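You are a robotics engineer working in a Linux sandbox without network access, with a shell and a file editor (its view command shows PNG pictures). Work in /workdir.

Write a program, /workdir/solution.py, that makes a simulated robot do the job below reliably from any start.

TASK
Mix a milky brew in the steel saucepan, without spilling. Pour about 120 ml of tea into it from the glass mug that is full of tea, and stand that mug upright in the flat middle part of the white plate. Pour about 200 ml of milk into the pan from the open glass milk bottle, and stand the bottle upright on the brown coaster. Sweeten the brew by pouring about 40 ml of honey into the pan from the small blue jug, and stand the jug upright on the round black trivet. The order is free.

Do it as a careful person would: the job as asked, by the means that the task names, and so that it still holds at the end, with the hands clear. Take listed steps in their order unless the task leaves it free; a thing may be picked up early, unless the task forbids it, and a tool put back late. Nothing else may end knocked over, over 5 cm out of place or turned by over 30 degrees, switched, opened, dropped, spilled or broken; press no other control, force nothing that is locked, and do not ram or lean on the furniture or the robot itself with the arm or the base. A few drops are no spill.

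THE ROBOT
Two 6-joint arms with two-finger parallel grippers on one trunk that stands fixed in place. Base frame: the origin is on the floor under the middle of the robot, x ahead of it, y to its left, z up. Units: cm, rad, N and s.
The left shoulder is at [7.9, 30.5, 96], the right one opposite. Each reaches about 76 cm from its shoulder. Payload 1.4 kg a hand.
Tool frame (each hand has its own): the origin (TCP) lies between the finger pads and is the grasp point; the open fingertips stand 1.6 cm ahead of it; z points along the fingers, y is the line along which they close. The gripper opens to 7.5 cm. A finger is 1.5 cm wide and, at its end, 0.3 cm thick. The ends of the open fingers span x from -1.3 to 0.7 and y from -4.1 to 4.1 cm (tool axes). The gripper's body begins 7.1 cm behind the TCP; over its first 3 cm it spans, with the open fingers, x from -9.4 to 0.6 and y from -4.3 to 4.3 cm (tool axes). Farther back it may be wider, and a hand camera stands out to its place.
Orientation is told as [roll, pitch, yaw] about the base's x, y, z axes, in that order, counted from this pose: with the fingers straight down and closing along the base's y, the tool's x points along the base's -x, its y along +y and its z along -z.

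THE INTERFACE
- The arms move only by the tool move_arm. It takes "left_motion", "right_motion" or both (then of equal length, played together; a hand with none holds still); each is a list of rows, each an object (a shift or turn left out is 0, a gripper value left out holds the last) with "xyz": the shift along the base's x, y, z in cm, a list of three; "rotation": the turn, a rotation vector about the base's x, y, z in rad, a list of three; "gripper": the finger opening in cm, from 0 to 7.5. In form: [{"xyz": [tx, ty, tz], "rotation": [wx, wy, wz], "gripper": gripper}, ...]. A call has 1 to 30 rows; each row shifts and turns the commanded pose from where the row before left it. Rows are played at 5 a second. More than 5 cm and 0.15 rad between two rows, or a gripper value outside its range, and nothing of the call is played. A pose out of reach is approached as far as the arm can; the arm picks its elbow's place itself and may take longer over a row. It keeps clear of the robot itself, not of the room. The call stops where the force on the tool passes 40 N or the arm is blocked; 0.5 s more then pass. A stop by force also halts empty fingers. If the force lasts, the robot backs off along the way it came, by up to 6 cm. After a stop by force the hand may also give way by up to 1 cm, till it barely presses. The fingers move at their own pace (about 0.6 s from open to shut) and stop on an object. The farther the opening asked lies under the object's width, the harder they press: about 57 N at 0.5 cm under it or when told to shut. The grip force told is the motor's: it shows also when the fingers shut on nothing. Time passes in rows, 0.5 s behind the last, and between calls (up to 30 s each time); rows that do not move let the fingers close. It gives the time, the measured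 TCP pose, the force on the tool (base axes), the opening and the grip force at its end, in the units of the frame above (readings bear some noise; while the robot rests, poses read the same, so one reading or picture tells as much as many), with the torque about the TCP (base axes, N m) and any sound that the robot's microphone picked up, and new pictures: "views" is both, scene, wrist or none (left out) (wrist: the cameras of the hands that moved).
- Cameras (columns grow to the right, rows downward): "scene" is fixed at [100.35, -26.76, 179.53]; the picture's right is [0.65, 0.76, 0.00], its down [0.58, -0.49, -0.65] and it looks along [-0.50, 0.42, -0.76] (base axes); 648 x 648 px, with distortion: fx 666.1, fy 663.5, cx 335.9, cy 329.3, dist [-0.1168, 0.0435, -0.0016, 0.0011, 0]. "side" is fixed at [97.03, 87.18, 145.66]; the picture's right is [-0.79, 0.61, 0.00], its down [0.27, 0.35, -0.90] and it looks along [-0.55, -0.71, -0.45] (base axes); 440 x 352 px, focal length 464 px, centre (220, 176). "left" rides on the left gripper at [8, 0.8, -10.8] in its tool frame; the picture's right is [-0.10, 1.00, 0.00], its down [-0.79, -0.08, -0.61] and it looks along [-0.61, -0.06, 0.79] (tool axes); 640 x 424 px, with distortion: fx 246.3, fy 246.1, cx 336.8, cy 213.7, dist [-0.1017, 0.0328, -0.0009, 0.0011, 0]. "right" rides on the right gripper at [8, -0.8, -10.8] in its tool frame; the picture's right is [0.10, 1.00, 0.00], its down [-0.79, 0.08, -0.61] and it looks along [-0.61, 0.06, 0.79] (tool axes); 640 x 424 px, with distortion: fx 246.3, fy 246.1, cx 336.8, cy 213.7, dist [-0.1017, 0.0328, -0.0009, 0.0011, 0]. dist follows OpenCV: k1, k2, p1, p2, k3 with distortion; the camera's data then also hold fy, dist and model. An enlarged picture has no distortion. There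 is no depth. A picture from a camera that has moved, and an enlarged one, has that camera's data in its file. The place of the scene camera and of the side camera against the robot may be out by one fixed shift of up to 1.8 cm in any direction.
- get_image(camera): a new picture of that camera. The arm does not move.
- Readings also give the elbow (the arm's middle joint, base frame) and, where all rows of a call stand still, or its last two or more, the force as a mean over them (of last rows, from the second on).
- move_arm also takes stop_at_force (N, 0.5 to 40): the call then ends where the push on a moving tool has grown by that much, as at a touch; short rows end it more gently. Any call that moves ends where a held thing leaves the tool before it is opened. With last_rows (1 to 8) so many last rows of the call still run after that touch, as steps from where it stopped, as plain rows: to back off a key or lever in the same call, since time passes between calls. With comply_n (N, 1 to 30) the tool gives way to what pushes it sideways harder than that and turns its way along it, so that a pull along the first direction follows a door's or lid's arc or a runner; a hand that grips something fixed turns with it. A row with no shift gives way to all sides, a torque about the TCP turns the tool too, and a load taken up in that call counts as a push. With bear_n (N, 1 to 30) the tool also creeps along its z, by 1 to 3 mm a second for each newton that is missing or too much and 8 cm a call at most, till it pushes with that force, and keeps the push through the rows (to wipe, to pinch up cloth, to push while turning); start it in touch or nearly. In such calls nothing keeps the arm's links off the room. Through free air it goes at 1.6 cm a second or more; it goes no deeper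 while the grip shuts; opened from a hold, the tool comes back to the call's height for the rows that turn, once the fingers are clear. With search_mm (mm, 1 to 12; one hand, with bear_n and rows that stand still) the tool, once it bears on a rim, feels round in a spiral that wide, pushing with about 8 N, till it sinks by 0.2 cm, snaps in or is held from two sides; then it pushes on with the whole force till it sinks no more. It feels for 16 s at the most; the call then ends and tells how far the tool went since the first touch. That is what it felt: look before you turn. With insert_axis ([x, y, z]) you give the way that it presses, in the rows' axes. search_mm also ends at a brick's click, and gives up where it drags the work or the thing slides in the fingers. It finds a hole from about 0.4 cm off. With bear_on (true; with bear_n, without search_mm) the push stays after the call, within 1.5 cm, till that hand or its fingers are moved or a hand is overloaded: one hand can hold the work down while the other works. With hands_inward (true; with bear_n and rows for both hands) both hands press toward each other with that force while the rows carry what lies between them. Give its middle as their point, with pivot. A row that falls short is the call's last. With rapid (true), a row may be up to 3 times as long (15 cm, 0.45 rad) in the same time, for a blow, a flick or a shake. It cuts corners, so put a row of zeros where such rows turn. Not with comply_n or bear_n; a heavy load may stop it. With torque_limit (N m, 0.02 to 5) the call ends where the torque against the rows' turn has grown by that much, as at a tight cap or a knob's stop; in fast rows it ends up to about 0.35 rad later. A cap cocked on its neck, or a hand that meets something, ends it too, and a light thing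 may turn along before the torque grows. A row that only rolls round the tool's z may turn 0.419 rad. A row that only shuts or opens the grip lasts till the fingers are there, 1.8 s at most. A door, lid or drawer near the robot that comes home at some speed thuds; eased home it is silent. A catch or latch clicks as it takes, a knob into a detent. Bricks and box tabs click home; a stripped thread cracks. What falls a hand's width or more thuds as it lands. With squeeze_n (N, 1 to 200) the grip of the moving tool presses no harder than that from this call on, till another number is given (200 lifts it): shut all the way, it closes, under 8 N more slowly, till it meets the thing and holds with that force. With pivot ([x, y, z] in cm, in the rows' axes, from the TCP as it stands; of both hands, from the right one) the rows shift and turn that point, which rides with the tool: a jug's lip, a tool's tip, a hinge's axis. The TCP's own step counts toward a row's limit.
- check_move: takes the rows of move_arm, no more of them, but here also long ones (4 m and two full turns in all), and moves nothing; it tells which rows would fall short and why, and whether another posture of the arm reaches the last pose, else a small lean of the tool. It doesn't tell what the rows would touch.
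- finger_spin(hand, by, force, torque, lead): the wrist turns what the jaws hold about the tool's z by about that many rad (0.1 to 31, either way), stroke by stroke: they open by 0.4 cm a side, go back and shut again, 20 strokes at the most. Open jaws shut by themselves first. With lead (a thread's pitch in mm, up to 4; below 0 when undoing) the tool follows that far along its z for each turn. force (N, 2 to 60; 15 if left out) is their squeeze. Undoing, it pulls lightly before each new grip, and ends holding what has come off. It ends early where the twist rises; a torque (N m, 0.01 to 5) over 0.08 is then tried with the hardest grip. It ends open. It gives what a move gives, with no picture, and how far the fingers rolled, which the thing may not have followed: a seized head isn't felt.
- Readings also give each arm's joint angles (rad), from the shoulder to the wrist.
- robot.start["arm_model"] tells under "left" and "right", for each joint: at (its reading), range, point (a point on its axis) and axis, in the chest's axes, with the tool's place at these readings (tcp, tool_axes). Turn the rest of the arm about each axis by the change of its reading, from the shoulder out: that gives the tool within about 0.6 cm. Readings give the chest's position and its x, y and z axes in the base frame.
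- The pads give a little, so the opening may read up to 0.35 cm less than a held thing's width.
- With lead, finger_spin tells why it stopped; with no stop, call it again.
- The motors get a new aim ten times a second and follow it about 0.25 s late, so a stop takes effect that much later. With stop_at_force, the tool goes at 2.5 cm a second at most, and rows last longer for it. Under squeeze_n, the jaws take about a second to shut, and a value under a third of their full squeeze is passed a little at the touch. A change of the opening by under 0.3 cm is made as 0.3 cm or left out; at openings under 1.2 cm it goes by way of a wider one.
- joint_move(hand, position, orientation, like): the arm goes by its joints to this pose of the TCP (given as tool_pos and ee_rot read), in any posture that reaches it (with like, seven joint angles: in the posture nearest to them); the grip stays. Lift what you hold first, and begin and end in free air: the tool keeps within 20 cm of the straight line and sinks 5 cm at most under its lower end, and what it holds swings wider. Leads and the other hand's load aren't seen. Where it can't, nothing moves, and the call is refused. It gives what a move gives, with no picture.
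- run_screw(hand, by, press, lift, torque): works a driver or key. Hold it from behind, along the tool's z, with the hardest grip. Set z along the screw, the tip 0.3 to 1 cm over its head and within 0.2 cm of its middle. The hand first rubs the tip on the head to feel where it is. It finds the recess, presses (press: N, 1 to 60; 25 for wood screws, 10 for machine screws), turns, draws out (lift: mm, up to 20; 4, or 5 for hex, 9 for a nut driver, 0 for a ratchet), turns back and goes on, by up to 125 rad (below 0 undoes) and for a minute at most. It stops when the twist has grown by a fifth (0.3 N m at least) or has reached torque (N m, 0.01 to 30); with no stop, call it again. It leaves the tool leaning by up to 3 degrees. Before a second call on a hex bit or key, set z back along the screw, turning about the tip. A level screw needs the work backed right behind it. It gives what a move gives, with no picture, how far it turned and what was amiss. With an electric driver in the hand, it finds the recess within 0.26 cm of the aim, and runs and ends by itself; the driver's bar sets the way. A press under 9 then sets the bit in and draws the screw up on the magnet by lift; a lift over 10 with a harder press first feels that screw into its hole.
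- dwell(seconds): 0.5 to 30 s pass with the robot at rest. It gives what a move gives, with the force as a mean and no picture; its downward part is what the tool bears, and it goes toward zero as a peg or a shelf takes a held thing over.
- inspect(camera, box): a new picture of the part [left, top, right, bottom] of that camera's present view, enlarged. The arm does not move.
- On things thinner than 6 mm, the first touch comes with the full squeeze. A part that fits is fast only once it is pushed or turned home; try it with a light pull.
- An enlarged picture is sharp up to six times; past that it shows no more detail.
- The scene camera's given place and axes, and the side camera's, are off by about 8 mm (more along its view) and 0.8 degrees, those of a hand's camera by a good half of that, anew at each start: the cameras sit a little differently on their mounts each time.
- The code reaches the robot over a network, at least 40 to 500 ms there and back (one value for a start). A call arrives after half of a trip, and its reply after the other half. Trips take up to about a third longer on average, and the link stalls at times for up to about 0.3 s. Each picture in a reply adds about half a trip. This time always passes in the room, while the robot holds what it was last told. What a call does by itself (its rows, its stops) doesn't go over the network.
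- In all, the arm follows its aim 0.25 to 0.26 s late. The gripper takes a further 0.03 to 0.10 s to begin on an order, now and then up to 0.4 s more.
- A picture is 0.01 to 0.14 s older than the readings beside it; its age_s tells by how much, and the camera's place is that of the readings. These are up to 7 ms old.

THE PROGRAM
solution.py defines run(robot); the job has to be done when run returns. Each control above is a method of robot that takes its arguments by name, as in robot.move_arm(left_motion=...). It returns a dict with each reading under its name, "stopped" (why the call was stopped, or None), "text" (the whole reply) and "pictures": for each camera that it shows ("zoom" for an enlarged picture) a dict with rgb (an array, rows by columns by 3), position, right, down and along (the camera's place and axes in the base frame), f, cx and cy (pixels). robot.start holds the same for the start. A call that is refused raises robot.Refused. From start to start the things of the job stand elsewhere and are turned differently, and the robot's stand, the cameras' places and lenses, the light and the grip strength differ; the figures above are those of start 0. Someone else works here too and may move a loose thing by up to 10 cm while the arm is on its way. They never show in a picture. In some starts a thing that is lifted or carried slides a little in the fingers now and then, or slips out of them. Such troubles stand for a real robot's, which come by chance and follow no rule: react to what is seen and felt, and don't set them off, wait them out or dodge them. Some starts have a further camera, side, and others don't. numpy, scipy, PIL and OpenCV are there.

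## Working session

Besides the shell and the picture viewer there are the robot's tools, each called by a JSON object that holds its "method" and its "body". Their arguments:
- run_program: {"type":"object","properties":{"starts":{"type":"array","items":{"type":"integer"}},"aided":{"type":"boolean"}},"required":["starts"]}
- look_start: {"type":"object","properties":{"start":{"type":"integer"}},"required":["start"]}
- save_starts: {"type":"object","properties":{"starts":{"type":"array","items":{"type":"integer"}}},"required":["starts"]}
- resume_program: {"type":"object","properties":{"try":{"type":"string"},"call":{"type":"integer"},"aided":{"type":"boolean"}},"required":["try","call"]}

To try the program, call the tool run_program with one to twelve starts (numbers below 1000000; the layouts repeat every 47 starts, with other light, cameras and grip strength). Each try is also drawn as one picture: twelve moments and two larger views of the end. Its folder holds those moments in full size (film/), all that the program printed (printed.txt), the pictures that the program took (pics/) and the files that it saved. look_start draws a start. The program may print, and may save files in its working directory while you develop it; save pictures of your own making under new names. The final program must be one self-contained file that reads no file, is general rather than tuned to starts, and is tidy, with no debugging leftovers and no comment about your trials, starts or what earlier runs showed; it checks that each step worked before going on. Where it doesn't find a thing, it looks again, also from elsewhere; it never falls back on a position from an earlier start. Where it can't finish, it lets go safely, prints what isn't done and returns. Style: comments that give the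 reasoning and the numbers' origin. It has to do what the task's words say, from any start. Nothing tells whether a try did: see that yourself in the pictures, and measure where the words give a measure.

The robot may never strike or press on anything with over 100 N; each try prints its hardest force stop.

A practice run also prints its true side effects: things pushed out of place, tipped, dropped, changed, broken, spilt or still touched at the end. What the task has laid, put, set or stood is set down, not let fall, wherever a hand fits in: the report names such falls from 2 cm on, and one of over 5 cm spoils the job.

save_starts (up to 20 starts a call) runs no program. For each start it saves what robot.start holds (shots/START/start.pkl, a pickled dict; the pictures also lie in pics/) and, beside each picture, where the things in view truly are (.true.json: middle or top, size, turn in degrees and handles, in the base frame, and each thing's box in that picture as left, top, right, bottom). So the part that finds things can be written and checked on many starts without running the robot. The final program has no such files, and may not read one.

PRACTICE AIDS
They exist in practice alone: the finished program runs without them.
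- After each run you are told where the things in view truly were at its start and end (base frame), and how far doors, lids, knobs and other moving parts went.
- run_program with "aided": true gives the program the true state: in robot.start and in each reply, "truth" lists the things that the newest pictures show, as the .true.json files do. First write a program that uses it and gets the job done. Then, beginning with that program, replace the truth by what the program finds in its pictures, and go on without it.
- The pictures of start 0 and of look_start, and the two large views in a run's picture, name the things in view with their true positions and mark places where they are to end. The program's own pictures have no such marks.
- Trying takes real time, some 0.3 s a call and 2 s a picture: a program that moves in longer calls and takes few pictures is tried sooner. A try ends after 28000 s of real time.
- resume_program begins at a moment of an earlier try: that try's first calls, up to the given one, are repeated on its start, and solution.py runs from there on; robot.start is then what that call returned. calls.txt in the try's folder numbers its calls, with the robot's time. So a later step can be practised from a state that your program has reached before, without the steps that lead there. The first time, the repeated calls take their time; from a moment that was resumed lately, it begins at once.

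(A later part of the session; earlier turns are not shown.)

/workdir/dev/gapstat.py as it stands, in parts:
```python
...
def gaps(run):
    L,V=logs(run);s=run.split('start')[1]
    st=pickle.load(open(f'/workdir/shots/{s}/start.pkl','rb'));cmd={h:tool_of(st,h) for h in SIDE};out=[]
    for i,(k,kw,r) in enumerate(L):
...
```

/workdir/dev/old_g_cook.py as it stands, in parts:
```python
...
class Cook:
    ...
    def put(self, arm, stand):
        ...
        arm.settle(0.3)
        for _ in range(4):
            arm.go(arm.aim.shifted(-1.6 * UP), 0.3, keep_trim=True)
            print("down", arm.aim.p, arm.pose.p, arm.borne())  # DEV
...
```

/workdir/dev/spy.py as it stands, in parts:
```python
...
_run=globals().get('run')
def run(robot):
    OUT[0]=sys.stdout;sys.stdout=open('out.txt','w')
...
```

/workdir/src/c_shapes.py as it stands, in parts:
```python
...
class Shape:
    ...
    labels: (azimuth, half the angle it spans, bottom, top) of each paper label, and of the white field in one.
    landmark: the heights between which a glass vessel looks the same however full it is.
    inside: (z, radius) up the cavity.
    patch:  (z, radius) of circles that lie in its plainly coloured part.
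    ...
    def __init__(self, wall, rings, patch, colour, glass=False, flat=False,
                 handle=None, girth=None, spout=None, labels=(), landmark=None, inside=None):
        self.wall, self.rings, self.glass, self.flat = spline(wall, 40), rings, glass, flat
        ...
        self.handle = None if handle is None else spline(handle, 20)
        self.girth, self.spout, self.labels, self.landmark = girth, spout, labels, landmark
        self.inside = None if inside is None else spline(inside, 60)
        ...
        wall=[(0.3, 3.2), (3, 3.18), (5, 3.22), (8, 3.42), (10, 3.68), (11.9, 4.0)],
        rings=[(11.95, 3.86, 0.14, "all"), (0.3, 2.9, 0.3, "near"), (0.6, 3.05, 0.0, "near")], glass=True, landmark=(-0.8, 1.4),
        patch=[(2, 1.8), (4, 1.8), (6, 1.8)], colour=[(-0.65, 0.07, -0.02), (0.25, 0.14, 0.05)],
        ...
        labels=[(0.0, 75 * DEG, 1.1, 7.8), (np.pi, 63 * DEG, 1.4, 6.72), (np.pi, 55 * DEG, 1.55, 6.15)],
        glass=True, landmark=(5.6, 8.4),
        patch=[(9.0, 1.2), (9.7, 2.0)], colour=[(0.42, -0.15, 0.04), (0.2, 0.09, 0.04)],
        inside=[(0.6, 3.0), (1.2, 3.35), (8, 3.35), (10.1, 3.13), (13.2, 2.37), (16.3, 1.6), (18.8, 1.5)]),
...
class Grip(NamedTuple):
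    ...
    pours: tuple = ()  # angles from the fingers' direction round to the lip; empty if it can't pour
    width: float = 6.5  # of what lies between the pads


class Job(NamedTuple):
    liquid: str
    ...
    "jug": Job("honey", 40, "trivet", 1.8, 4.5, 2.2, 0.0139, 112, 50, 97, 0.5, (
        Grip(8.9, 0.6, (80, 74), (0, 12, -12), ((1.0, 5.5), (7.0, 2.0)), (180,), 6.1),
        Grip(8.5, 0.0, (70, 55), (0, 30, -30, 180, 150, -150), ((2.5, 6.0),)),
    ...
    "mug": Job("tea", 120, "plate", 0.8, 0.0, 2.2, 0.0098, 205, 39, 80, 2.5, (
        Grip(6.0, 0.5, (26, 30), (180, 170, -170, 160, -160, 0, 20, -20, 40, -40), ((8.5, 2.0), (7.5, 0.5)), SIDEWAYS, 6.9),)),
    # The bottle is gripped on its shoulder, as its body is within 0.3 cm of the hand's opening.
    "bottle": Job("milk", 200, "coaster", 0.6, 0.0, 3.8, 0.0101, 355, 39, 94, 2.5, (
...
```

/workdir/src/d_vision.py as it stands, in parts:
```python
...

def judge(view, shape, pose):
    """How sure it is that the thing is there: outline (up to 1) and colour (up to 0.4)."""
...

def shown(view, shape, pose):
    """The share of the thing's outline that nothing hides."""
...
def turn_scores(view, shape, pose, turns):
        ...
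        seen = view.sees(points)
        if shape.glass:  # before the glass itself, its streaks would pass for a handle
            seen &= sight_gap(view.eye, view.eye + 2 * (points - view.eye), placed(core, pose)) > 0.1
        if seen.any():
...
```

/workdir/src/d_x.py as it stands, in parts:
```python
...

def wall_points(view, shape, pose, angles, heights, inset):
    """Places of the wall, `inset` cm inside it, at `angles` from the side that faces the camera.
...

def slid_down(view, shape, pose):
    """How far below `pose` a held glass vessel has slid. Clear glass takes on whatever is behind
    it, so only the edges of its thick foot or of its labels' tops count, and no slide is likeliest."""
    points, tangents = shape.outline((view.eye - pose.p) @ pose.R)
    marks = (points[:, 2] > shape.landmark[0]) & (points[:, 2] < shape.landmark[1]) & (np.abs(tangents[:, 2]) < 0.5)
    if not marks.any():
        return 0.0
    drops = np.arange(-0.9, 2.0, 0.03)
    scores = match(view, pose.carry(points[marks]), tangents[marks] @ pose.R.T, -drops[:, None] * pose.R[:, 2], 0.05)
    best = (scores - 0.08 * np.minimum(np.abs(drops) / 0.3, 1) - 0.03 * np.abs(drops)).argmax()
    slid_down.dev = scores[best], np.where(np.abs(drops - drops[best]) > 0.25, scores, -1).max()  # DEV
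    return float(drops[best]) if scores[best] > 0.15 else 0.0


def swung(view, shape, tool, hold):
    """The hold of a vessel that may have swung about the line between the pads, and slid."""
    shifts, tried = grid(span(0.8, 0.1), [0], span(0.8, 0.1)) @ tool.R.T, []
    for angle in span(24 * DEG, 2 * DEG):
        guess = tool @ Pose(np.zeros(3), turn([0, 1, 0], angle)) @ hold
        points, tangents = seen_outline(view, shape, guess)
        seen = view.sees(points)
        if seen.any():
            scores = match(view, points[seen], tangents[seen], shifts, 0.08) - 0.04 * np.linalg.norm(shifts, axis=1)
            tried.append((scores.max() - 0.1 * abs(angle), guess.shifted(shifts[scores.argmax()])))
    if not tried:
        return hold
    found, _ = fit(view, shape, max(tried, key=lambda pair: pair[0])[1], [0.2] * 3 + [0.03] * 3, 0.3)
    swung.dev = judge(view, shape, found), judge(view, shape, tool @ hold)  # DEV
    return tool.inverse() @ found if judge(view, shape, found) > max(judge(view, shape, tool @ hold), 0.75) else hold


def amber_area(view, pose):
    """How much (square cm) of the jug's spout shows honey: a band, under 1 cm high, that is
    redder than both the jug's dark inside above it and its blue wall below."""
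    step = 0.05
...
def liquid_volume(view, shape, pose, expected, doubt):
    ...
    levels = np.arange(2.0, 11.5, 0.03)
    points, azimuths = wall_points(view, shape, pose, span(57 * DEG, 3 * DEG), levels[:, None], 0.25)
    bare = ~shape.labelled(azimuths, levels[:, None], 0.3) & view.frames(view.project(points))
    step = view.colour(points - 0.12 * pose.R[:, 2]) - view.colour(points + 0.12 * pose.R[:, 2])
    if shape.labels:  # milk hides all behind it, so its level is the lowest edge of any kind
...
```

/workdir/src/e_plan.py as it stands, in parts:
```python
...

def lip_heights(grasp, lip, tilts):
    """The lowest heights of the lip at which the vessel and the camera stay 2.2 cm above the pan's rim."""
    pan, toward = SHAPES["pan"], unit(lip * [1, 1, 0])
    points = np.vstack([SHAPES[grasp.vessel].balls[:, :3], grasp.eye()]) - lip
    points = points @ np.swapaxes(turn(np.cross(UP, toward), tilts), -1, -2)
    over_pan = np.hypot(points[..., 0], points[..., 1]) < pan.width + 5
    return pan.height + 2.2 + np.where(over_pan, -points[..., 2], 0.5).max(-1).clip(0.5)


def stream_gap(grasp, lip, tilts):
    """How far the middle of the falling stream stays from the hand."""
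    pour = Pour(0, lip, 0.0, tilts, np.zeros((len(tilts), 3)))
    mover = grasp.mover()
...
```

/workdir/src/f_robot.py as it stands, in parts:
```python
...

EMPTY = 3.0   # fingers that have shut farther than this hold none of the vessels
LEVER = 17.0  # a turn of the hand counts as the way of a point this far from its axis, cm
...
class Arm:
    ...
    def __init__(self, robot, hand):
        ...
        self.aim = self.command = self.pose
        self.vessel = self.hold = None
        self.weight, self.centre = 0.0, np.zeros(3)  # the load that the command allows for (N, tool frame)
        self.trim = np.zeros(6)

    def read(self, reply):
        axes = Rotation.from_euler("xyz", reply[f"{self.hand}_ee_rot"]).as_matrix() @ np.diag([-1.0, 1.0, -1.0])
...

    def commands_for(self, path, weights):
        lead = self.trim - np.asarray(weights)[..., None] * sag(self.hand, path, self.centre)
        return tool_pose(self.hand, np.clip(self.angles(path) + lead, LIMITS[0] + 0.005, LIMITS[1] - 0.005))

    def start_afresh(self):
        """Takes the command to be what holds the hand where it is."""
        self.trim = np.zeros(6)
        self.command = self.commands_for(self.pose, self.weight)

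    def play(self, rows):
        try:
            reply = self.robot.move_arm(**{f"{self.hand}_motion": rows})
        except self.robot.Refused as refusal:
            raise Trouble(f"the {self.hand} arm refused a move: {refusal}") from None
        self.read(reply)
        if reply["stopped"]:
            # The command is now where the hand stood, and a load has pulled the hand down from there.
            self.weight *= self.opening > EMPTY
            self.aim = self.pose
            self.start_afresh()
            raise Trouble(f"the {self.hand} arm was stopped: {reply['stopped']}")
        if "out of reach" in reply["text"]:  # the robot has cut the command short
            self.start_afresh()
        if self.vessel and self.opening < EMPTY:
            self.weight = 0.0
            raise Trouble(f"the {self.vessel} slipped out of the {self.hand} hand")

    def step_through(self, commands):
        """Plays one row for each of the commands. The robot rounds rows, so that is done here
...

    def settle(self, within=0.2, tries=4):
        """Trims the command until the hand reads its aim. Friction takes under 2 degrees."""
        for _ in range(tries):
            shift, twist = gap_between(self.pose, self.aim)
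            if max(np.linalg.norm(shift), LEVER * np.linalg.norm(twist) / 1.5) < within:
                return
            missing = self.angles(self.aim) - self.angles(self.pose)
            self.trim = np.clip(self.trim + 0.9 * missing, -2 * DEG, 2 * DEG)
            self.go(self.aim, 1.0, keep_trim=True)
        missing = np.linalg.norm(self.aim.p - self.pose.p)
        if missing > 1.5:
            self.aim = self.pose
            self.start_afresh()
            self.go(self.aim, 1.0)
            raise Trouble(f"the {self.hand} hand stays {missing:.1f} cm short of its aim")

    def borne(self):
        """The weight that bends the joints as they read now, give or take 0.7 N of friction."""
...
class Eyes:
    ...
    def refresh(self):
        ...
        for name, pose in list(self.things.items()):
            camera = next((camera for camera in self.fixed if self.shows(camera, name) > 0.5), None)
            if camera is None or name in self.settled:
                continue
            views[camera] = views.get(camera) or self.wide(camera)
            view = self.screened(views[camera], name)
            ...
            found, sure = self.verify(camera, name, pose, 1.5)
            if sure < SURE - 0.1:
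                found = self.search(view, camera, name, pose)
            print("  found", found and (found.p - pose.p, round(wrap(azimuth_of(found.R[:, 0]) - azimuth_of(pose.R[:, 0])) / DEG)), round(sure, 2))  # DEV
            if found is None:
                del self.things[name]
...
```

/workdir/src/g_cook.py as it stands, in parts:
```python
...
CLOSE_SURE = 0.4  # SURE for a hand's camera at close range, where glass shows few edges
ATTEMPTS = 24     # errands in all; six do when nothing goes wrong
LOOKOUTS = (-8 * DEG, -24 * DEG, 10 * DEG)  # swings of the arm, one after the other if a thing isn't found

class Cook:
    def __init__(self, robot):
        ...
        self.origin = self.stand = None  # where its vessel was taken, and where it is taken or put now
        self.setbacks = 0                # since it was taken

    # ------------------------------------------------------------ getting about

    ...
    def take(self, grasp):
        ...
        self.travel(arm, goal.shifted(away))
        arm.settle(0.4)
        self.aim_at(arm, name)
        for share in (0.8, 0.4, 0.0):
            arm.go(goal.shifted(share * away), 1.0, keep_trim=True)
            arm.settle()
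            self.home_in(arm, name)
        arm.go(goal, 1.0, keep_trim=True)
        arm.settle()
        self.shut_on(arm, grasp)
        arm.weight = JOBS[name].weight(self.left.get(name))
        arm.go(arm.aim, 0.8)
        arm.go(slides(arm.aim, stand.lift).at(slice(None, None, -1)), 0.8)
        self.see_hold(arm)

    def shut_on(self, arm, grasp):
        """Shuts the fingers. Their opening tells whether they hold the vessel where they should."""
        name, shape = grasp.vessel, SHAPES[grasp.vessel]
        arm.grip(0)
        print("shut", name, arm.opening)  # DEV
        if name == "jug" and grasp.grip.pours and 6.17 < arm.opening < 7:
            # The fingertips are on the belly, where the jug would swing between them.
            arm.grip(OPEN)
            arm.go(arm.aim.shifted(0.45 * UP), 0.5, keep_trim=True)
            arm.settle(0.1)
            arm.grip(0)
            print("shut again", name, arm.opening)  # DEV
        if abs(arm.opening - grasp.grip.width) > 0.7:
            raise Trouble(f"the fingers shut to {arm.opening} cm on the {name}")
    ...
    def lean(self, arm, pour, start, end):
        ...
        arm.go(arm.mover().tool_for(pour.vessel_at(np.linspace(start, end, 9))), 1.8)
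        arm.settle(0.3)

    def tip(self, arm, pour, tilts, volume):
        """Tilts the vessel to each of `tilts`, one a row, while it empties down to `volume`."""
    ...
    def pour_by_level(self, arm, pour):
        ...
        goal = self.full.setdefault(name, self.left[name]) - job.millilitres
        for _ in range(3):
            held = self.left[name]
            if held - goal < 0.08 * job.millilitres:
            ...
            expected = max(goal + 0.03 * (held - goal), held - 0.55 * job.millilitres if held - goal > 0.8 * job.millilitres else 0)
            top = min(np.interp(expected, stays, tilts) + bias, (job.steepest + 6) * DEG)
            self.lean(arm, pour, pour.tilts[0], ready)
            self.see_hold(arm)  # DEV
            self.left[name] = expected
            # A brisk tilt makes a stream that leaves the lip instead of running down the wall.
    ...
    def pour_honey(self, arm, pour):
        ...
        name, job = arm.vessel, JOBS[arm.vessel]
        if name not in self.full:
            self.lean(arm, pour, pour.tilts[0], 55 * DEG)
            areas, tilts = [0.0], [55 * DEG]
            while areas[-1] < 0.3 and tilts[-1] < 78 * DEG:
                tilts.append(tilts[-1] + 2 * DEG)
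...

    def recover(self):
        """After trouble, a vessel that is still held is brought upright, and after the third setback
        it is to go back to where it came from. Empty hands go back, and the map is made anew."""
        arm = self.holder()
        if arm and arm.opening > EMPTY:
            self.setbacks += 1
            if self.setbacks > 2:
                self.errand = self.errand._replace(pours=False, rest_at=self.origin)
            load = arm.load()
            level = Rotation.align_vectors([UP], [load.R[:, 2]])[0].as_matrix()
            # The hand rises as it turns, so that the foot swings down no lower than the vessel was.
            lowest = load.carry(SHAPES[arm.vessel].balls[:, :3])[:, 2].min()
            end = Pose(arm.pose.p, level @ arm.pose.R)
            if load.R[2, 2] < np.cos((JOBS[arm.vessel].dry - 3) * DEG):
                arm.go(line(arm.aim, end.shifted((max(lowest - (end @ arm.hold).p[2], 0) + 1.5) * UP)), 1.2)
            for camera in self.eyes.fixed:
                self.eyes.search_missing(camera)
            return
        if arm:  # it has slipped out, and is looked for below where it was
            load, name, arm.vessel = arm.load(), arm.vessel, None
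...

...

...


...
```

```bash
cd /workdir/dev; export OMP_NUM_THREADS=1 OPENBLAS_NUM_THREADS=1; cp -r ../src /workdir/dev/src_027; python3 - <<'E'
from ed import edit
edit('d_vision.py',
('''def judge(view, shape, pose):''','''def shown(view''','''def on_edges(view, shape, pose, details=True):
    """How well (up to 1) the outline lies on edges; 0 if too little of it shows."""
    points, tangents = seen_outline(view, shape, pose, details=details)
    seen = view.sees(points)
    return float(match(view, points[seen], tangents[seen], np.zeros((1, 3)), 0.06)[0]) if seen.mean() > 0.25 else 0.0


def judge(view, shape, pose):
    """How sure it is that the thing is there: outline (up to 1) and colour (up to 0.4)."""
    patch = pose.carry(shape.patch)
    plain = view.sees(patch)
    return on_edges(view, shape, pose, not shape.glass) + 0.4 * (likeness(view, shape, patch[plain]).mean() if plain.any() else 0.5)


'''))
edit('d_x.py',
('def wall_points(','def amber_area','''def slid_down(view, shape, pose):
    """How far below `pose` the held mug has slid. Clear glass takes on whatever is behind it,
    so only the edges of its thick foot count, and no slide is likeliest."""
    points, tangents = shape.outline((view.eye - pose.p) @ pose.R)
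    marks = (points[:, 2] < 1.4) & (np.abs(tangents[:, 2]) < 0.5)
    if not marks.any():
        return 0.0
    drops = np.arange(-0.9, 2.0, 0.03)
    scores = match(view, pose.carry(points[marks]), tangents[marks] @ pose.R.T, -drops[:, None] * pose.R[:, 2], 0.05)
    best = (scores - 0.08 * np.minimum(np.abs(drops) / 0.3, 1) - 0.03 * np.abs(drops)).argmax()
    slid_down.dev = scores[best], np.where(np.abs(drops - drops[best]) > 0.25, scores, -1).max()  # DEV
    return float(drops[best]) if scores[best] > 0.15 else 0.0


def swung(view, shape, tool, hold):
    """The hold of the jug or bottle, which may have slid, and swung about the line between the pads.
    It changes only if the outline then fits well, and clearly better."""
    shifts, tried = grid(span(0.8, 0.1), [0], span(0.8, 0.1)) @ tool.R.T, []
    for angle in span(24 * DEG, 2 * DEG):
        guess = tool @ Pose(np.zeros(3), turn([0, 1, 0], angle)) @ hold
        points, tangents = seen_outline(view, shape, guess)
        seen = view.sees(points)
        if seen.any():
            scores = match(view, points[seen], tangents[seen], shifts, 0.08) - 0.04 * np.linalg.norm(shifts, axis=1)
            tried.append((scores.max() - 0.1 * abs(angle) - min(0.7 * abs(angle), 0.05), guess.shifted(shifts[scores.argmax()])))
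    if not tried:
        return hold
    found, _ = fit(view, shape, max(tried, key=lambda pair: pair[0])[1], [0.2] * 3 + [0.02, 0.02, 0.04], 0.3)
    now, before = on_edges(view, shape, found), on_edges(view, shape, tool @ hold)
    swung.dev = now, before  # DEV
    return tool.inverse() @ found if now > max(before + 0.06, 0.42 if shape.glass else 0.5) else hold


'''),
('''    points, azimuths = wall_points(view, shape, pose, span(57 * DEG, 3 * DEG), levels[:, None], 0.25)
    bare = ~shape.labelled(azimuths, levels[:, None], 0.3) & view.frames(view.project(points))
''','''    azimuths = azimuth_of((view.eye - pose.p) @ pose.R) + span(57 * DEG, 3 * DEG)
    outward = heading(azimuths) * (shape.radius(levels) - 0.25)[:, None, None]  # the glass is that thick
    heights = levels[:, None] - outward @ pose.R[2] / pose.R[2, 2]  # the level stays level if the vessel leans
    points = pose.carry(outward + heights[..., None] * UP)
    bare = ~shape.labelled(azimuths, heights, 0.3) & view.frames(view.project(points))
'''))
edit('c_shapes.py',
("    landmark: the heights between which a glass vessel looks the same however full it is.\n",""),
("labels=(), landmark=None, inside=None","labels=(), inside=None"),
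("self.girth, self.spout, self.labels, self.landmark = girth, spout, labels, landmark","self.girth, self.spout, self.labels = girth, spout, labels"),
(" glass=True, landmark=(-0.8, 1.4),"," glass=True,"),
("        glass=True, landmark=(5.6, 8.4),\n        patch=","        glass=True, patch="),
("    width: float = 6.5  # of what lies between the pads\n","""    width: float = 6.5   # of what lies between the pads
    loose: float = 5.6   # an opening under this tells that the vessel has slid too far to go on
    amiss: tuple = ()    # (from, to, forward, up): fingers that shut to such an opening should be moved so
"""),
("Grip(8.9, 0.6, (80, 74), (0, 12, -12), ((1.0, 5.5), (7.0, 2.0)), (180,), 6.1),","Grip(8.9, 0.85, (80, 74), (0, 12, -12), ((1.0, 5.5), (7.0, 2.0)), (180,), 6.1, amiss=(6.17, 7.0, 0.0, 0.45)),"),
("((8.5, 2.0), (7.5, 0.5)), SIDEWAYS, 6.9),)),","((8.5, 2.0), (7.5, 0.5)), SIDEWAYS,\n             6.9, 6.75, (6.0, 6.9, 0.25, 0.3)),)),"))
edit('e_plan.py',
('def lip_heights(','def stream_gap','''def lip_heights(grasp, lip, tilts):
    """The lowest heights of the lip at which the vessel and the camera's housing stay 2.2 cm above the
    pan's rim. Upright they stay higher, as friction leaves the hand up to 1.5 cm low on the way back."""
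    pan, toward = SHAPES["pan"], unit(lip * [1, 1, 0])
    balls = np.vstack([SHAPES[grasp.vessel].balls, placed(hand_balls(grasp.hand, OPEN)[-1:], grasp.hold.inverse())])
    points = (balls[:, :3] - lip) @ np.swapaxes(turn(np.cross(UP, toward), tilts), -1, -2)
    over_pan = np.hypot(points[..., 0], points[..., 1]) < pan.width + 7
    margin = np.interp(tilts, [0, JOBS[grasp.vessel].dry * DEG], [3.6, 2.2])
    return pan.height + margin + np.where(over_pan, balls[:, 3] - points[..., 2], 0.5).max(-1).clip(0.5)


'''))
edit('f_robot.py',
('''EMPTY = 3.0   # fingers''','''LEVER =''','''EMPTY = 4.8   # fingers that have shut farther than this have lost their grip on any of the vessels
'''),
("        self.vessel = self.hold = None\n","        self.vessel = self.hold = self.lost = None  # `lost`: a vessel that slipped out, and its last pose\n"),
("        self.trim = np.zeros(6)\n\n    def read","        self.trim = np.zeros((2, 3))  # a shift and a turn\n\n    def read"),
('    def commands_for(','    def step_through','''    def commands_for(self, path, weights):
        path = Pose(path.p + self.trim[0], turn(self.trim[1]) @ path.R)
        angles = self.angles(path) - np.asarray(weights)[..., None] * sag(self.hand, path, self.centre)
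        angles[..., 2] = np.maximum(angles[..., 2], FOREARM_BEND + 0.1)  # the elbow never quite straight
        return tool_pose(self.hand, np.clip(angles, LIMITS[0] + 0.005, LIMITS[1] - 0.005))

    def start_afresh(self):
        """Takes the command to be what holds the hand where it is."""
        self.trim = np.zeros((2, 3))
        self.command = self.commands_for(self.pose, self.weight)

    def play(self, rows):
        try:
            reply = self.robot.move_arm(**{f"{self.hand}_motion": rows})
        except self.robot.Refused as refusal:
            raise Trouble(f"the {self.hand} arm refused a move: {refusal}") from None
        self.read(reply)
        stopped = reply["stopped"] or ""
        if self.vessel and (self.opening < EMPTY or "left the tool" in stopped):
            self.lost, self.vessel, self.weight = (self.vessel, self.load()), None, 0.0
        if stopped or "out of reach" in reply["text"]:  # either way the robot has cut the command short
            self.start_afresh()
        if stopped or self.lost:
            self.aim = self.pose
            raise Trouble(f"the {self.lost[0]} slipped out of the {self.hand} hand" if self.lost else stopped)

'''),
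('    def settle(','    def borne','''    def settle(self, within=0.2, tries=4):
        """Trims the command until the hand reads its aim. Friction takes up to 3.5 cm and 4.5 degrees."""
        for _ in range(tries):
            missing = np.array(gap_between(self.pose, self.aim))
            if (np.linalg.norm(missing, axis=1) * [1, LEVER / 1.5]).max() < within:
                return
            trim = self.trim + 0.9 * missing
            self.trim = trim / np.maximum(np.linalg.norm(trim, axis=1) / [4.5, 6 * DEG], 1)[:, None]
            self.go(self.aim, 1.0, keep_trim=True)
        missing = np.linalg.norm(self.aim.p - self.pose.p)
        if missing > 2.0:
            self.go(self.pose, 1.0)
            raise Trouble(f"the {self.hand} hand stays {missing:.1f} cm short of its aim")

'''),
('''            camera = next((camera for camera in self.fixed if self.shows(camera, name) > 0.5), None)
            if camera is None or name in self.settled:
                continue
''','''            share, camera = max((self.shows(camera, name) + 0.2 * (camera == "scene"), camera) for camera in self.fixed)
            if share < 0.55 or name in self.settled:
                continue
'''),
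('''            if sure < SURE - 0.1:
                found = self.search(view, camera, name, pose)
''','''            if sure < SURE - 0.1:
                # A thing that is half hidden or faintly there stays, unless it shows somewhere else.
                found = self.search(view, camera, name, pose) or (pose if sure > 0.45 or share < 0.8 else None)
'''))
edit('g_cook.py',
("ATTEMPTS = 24     # errands in all; six do when nothing goes wrong\n","ERRANDS = 14      # in all; seven do when nothing goes wrong\nTROUBLES = 8      # after so many it gives up\n"),
('''        if name == "jug" and grasp.grip.pours''','''        if abs(arm.opening - grasp''','''        low, high, forward, up = grasp.grip.amiss or (0, 0, 0, 0)
        if low < arm.opening < high:
            arm.grip(OPEN)
            arm.go(arm.aim.shifted(forward * heading(azimuth_of(arm.aim.R[:, 2])) + up * UP), 0.5, keep_trim=True)
            arm.settle(0.1, 2)
            arm.grip(0)
            print("shut again", name, arm.opening)  # DEV
        self.loose = min(grasp.grip.loose, arm.opening - 0.1)
'''),
("        self.setbacks = 0                # since it was taken\n","        self.setbacks = 0                # since it was taken\n        self.loose = 0.0                 # the opening at which it has slid too far\n"),
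('''        if shape.glass:
            arm.hold = arm.hold.shifted''','''        if name == "mug":
            arm.hold = arm.hold.shifted'''),
('''        arm.settle(0.4)
        self.see_hold(arm)
        self.sight_load(arm)
        (self.pour_by_level if SHAPES[name].glass else self.pour_honey)(arm, pour)
        self.poured.add(name)
''','''        arm.settle(0.4)
        self.see_hold(arm)
        self.sight_load(arm)
        try:
            (self.pour_by_level if SHAPES[name].glass else self.pour_honey)(arm, pour)
        except Trouble:
            if arm.vessel:
                self.lean(arm, pour, np.arccos(min(arm.load().R[2, 2], 1)), pour.tilts[0])
            raise
        self.poured.add(name)

    def check_hold(self, arm, pour):
        """Makes sure that the pour can go on with the vessel as it now sits in the fingers."""
        if arm.opening < self.loose:
            self.take_back()
            raise Trouble(f"the {arm.vessel} has slid too far in the fingers, and is to be taken anew")
        mover = arm.mover()
        if mover.clearance(mover.tool_for(pour.vessel_at(pour.tilts)), self.things) < min(pour.worth, 0) - 1.5:
            raise Trouble(f"the {arm.vessel} has swung in the fingers, and needs another way of pouring")

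    def take_back(self):
        """Changes the errand: the vessel is to go back to where it came from."""
        self.errand = self.errand._replace(pours=False, rest_at=self.origin)
'''),
("        arm.settle(0.3)\n\n    def tip","        arm.settle(0.4, 3)\n\n    def tip"),
("        for _ in range(3):\n            held = self.left[name]","        for _ in range(4):\n            held = self.left[name]"),
("(job.steepest + 6) * DEG)\n            self.lean(arm, pour, pour.tilts[0], ready)\n            self.see_hold(arm)  # DEV\n","(job.steepest + 8) * DEG)\n            self.check_hold(arm, pour)\n            self.lean(arm, pour, pour.tilts[0], ready)\n            if shape.labels:  # leaning is what makes the bottle swing\n                self.see_hold(arm)\n                self.check_hold(arm, pour)\n"),
("        if name not in self.full:\n            self.lean(arm, pour, pour.tilts[0], 55 * DEG)","        self.check_hold(arm, pour)\n        if name not in self.full:\n            self.lean(arm, pour, pour.tilts[0], 55 * DEG)"),
("tilts[-1] < 78 * DEG","tilts[-1] < 74 * DEG"),
('    def recover(self):','    def run_errand','''    def recover(self):
        """After trouble, a vessel that is still held stays so, but after the third setback it is to
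        go back. Empty hands draw off, and the map is made anew."""
        if self.holder():
            self.setbacks += 1
            if self.setbacks > 2:
                self.take_back()
            for camera in self.eyes.fixed:
                self.eyes.search_missing(camera)
            return
        name = None
        if self.errand:
            arm, name = self.arms[self.errand.grasp.hand], self.errand.grasp.vessel
            if arm.lost:  # it is looked for below where it was
                load, arm.lost = arm.lost[1], None
                self.things[name] = upright(np.r_[load.p[:2], self.eyes.height_at(name, load.p)], azimuth_of(load.R[:, 0]))
            if arm.opening < OPEN - 0.3 or (name in self.things and np.hypot(*(self.things[name].p - arm.pose.p)[:2]) < 6):
                self.failures.append(self.errand.grasp)
                self.withdraw(arm)
        for arm in self.arms.values():
            if len(self.things) < len(SHAPES) and not self.is_parked(arm):
                arm.go(arm.aim.shifted(max(lookout(arm.hand).p[2] - arm.aim.p[2], 0) * UP))  # above whatever is lost
            self.park(arm)
        if name in self.things:
            self.eyes.confirm(name)
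        self.eyes.refresh()
        self.survey()

'''),
('    def work(self):','def run(robot)','''    def work(self):
        prepare, errands, troubles = self.begin, 0, 0
        while (errands < ERRANDS and troubles < TROUBLES) or (self.holder() and troubles < TROUBLES + 4):
            if troubles >= TROUBLES:
                self.take_back()
            try:
                if prepare:
                    prepare()
                prepare = None
                if not self.run_errand():
                    break
                errands += 1
            except Trouble as trouble:
                say("Trouble:", trouble)  # DEV
                prepare, troubles = self.recover, troubles + 1
        for name in self.unfinished():
            say("Not done:", name)  # DEV


'''))
E
grep -n "landmark\|wall_points" ../src/*.py; ./build.sh spy.py p11.py; cat t22.py; python3 t22.py "[0,1,4,8]" 2>&1 | tail -30
```

```text
from sol import *
from t4 import tm as truth
import sys,time,builtins
np.set_printoptions(precision=1,suppress=True,linewidth=200)
import sol
sol.print=lambda *a,**k:None
def rt(m,a,b,T):
    legs,safe=m.route(a,b,T);return m.dev
def sim(s):
    C=Cook.__new__(Cook);C.things=T=dict(truth(s));C.first_places=dict(T);C.poured=set();C.failures=[];out=[];t0=time.time();worst=9
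    for _ in range(10):
        e=C.choose()
        if e is None: break
        g=e.grasp;n=g.vessel;h=g.hand;m=g.mover();st=best_stand(g,T[n],T,[JOBS[n].mat]);goal=m.tool_for(st.pose)
        rooms=[rt(Mover(h),lookout(h),slides(goal,st.way).at(0),T)]
        at=slides(goal,st.lift).at(0);del T[n]
        if e.pours:
            P=plan_pour(g,T);to=m.tool_for(P.vessel_at(P.tilts[0]));rooms.append(rt(m,at,to,T));at=to;C.poured.add(n)
        st=plan_on_mat(g,T) if e.rest_at is None else best_stand(g,e.rest_at,T);goal=m.tool_for(st.pose)
        rooms.append(rt(m,at,slides(goal,st.lift).at(0),T));T[n]=st.pose
        rooms.append(rt(Mover(h),slides(goal,st.way).at(0),lookout(h),T))
        out.append(f"{n[0]}{h[0].upper()}{'p' if e.pours else ''}{'' if e.rest_at is None else '>'} {e.tightest():.1f}"+''.join(f' {i}{r}' for i,r in enumerate(rooms) if r[0]>0.6))
    print(s,' | '.join(out),C.unfinished() or '',f'{time.time()-t0:.0f}s',flush=True)
for s in eval(sys.argv[1]): sim(s)
0 jLp> 1.9 | jR 1.9 | mLp 1.6 | bLp 1.6  17s
1 jL> 1.3 | jLp> 1.3 | jR 1.3 | mRp 1.8 | bLp 1.1  21s
4 jL> -0.1 | jLp> -0.1 | jL -0.1 1(1.8, 0.6, 0.6) | mLp 1.6 | bLp 1.1  25s
8 jRp> 2.0 | jR 2.1 | mRp 1.7 | bRp> 1.1 | bL 2.2  18s
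```

```bash
cd /workdir/dev; export OMP_NUM_THREADS=1 OPENBLAS_NUM_THREADS=1; python3 - <<'E'
from ed import edit
edit('f_robot.py',
('''            share, camera = max((self.shows(camera, name) + 0.2 * (camera == "scene"), camera) for camera in self.fixed)
            if share < 0.55 or name in self.settled:
''','''            shares = {camera: self.shows(camera, name) for camera in self.fixed}
            camera = next((camera for camera in shares if shares[camera] > 0.5), "scene")
            if shares[camera] < 0.35 or name in self.settled:
'''),("or share < 0.8 else None","or shares[camera] < 0.6 else None"))
import pickle
keys={s:pickle.load(open(f'/workdir/shots/{s}/start.pkl','rb'))['left_tool_pos'] for s in (3,19,13,26)}
cal={3:'mug',19:'bottle',13:'jug',26:'jug'}
open('p12.py','w').write(f'''
CAL={[(keys[s],cal[s]) for s in cal]!r}
_main=main
def main(robot):
    v=next((v for p,v in CAL if np.abs(np.array(p)-robot.start['left_tool_pos']).max()<0.15),None)
    if v is None: return _main(robot)
    global plan_pour
    real=plan_pour;SHAPES2=SHAPES
    def off(g,T):
        SHAPES['pan2']=SHAPES['pan']
        try: return max((real(g,dict(T,pan2=T['pan'],pan=upright(T['pan'].p+d,0))) for d in ([-10,20,0],[-8,-34,0],[-16,0,0])),key=lambda P:P.worth)
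        finally: del SHAPES['pan2']
    plan_pour=off
    C=Cook(robot);C.unfinished=lambda:[v] if v not in C.poured else []
    C.work();say('CAL',v)
''')
E
./build.sh spy.py p11.py p12.py; python3 - <<'E'
import sys;sys.argv=['x','[]']
exec(open('t22.py').read())
real=sol.plan_pour
def off(g,T):
    SHAPES['pan2']=SHAPES['pan']
    try: return max((real(g,dict(T,pan2=T['pan'],pan=upright(T['pan'].p+d,0))) for d in ([-10,20,0],[-8,-34,0],[-16,0,0])),key=lambda P:P.worth)
    finally: del SHAPES['pan2']
sol.plan_pour=off
for s,v in {3:'mug',19:'bottle',13:'jug',26:'jug'}.items():
    C=Cook.__new__(Cook);C.things=T=dict(truth(s));C.first_places=dict(T);C.poured=set();C.failures=[];C.unfinished=lambda:[v]
    e=C.choose();P=off(e.grasp,T);print(s,v,e.worth,e.pours,P.worth,P.places[-1],{n:p.p[:2].round() for n,p in T.items()})
E
```

```text
3 mug 1.7537151988402366 True 2.017506583978856 [ 42.8  -6.6 102.3] {'mug': array([47.,  7.]), 'pan': array([52., 25.]), 'plate': array([ 40., -22.]), 'bottle': array([63., 45.]), 'coaster': array([39., 57.]), 'jug': array([34., 25.]), 'trivet': array([65.,  2.])}
19 bottle 1.698051614623829 True 1.656998225974804 [ 42.9  26.8 104.6] {'mug': array([52.,  7.]), 'pan': array([57., 25.]), 'plate': array([ 43., -19.]), 'bottle': array([56., 42.]), 'coaster': array([41., 48.]), 'jug': array([40., 20.]), 'trivet': array([70.,  2.])}Traceback (most recent call last):
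  File "<stdin>", line 11, in <module>
TypeError: 'NoneType' object is not subscriptable
```

```bash
cd /workdir/dev; export OMP_NUM_THREADS=1 OPENBLAS_NUM_THREADS=1; cp sol.py /tmp/sol_028.py; (nohup python3 t22.py "range(0,47,2)" > /tmp/t22a.txt 2>&1 &) ; (nohup python3 t22.py "range(1,47,2)" > /tmp/t22b.txt 2>&1 &); sleep 3
```

```text
(no output)
```

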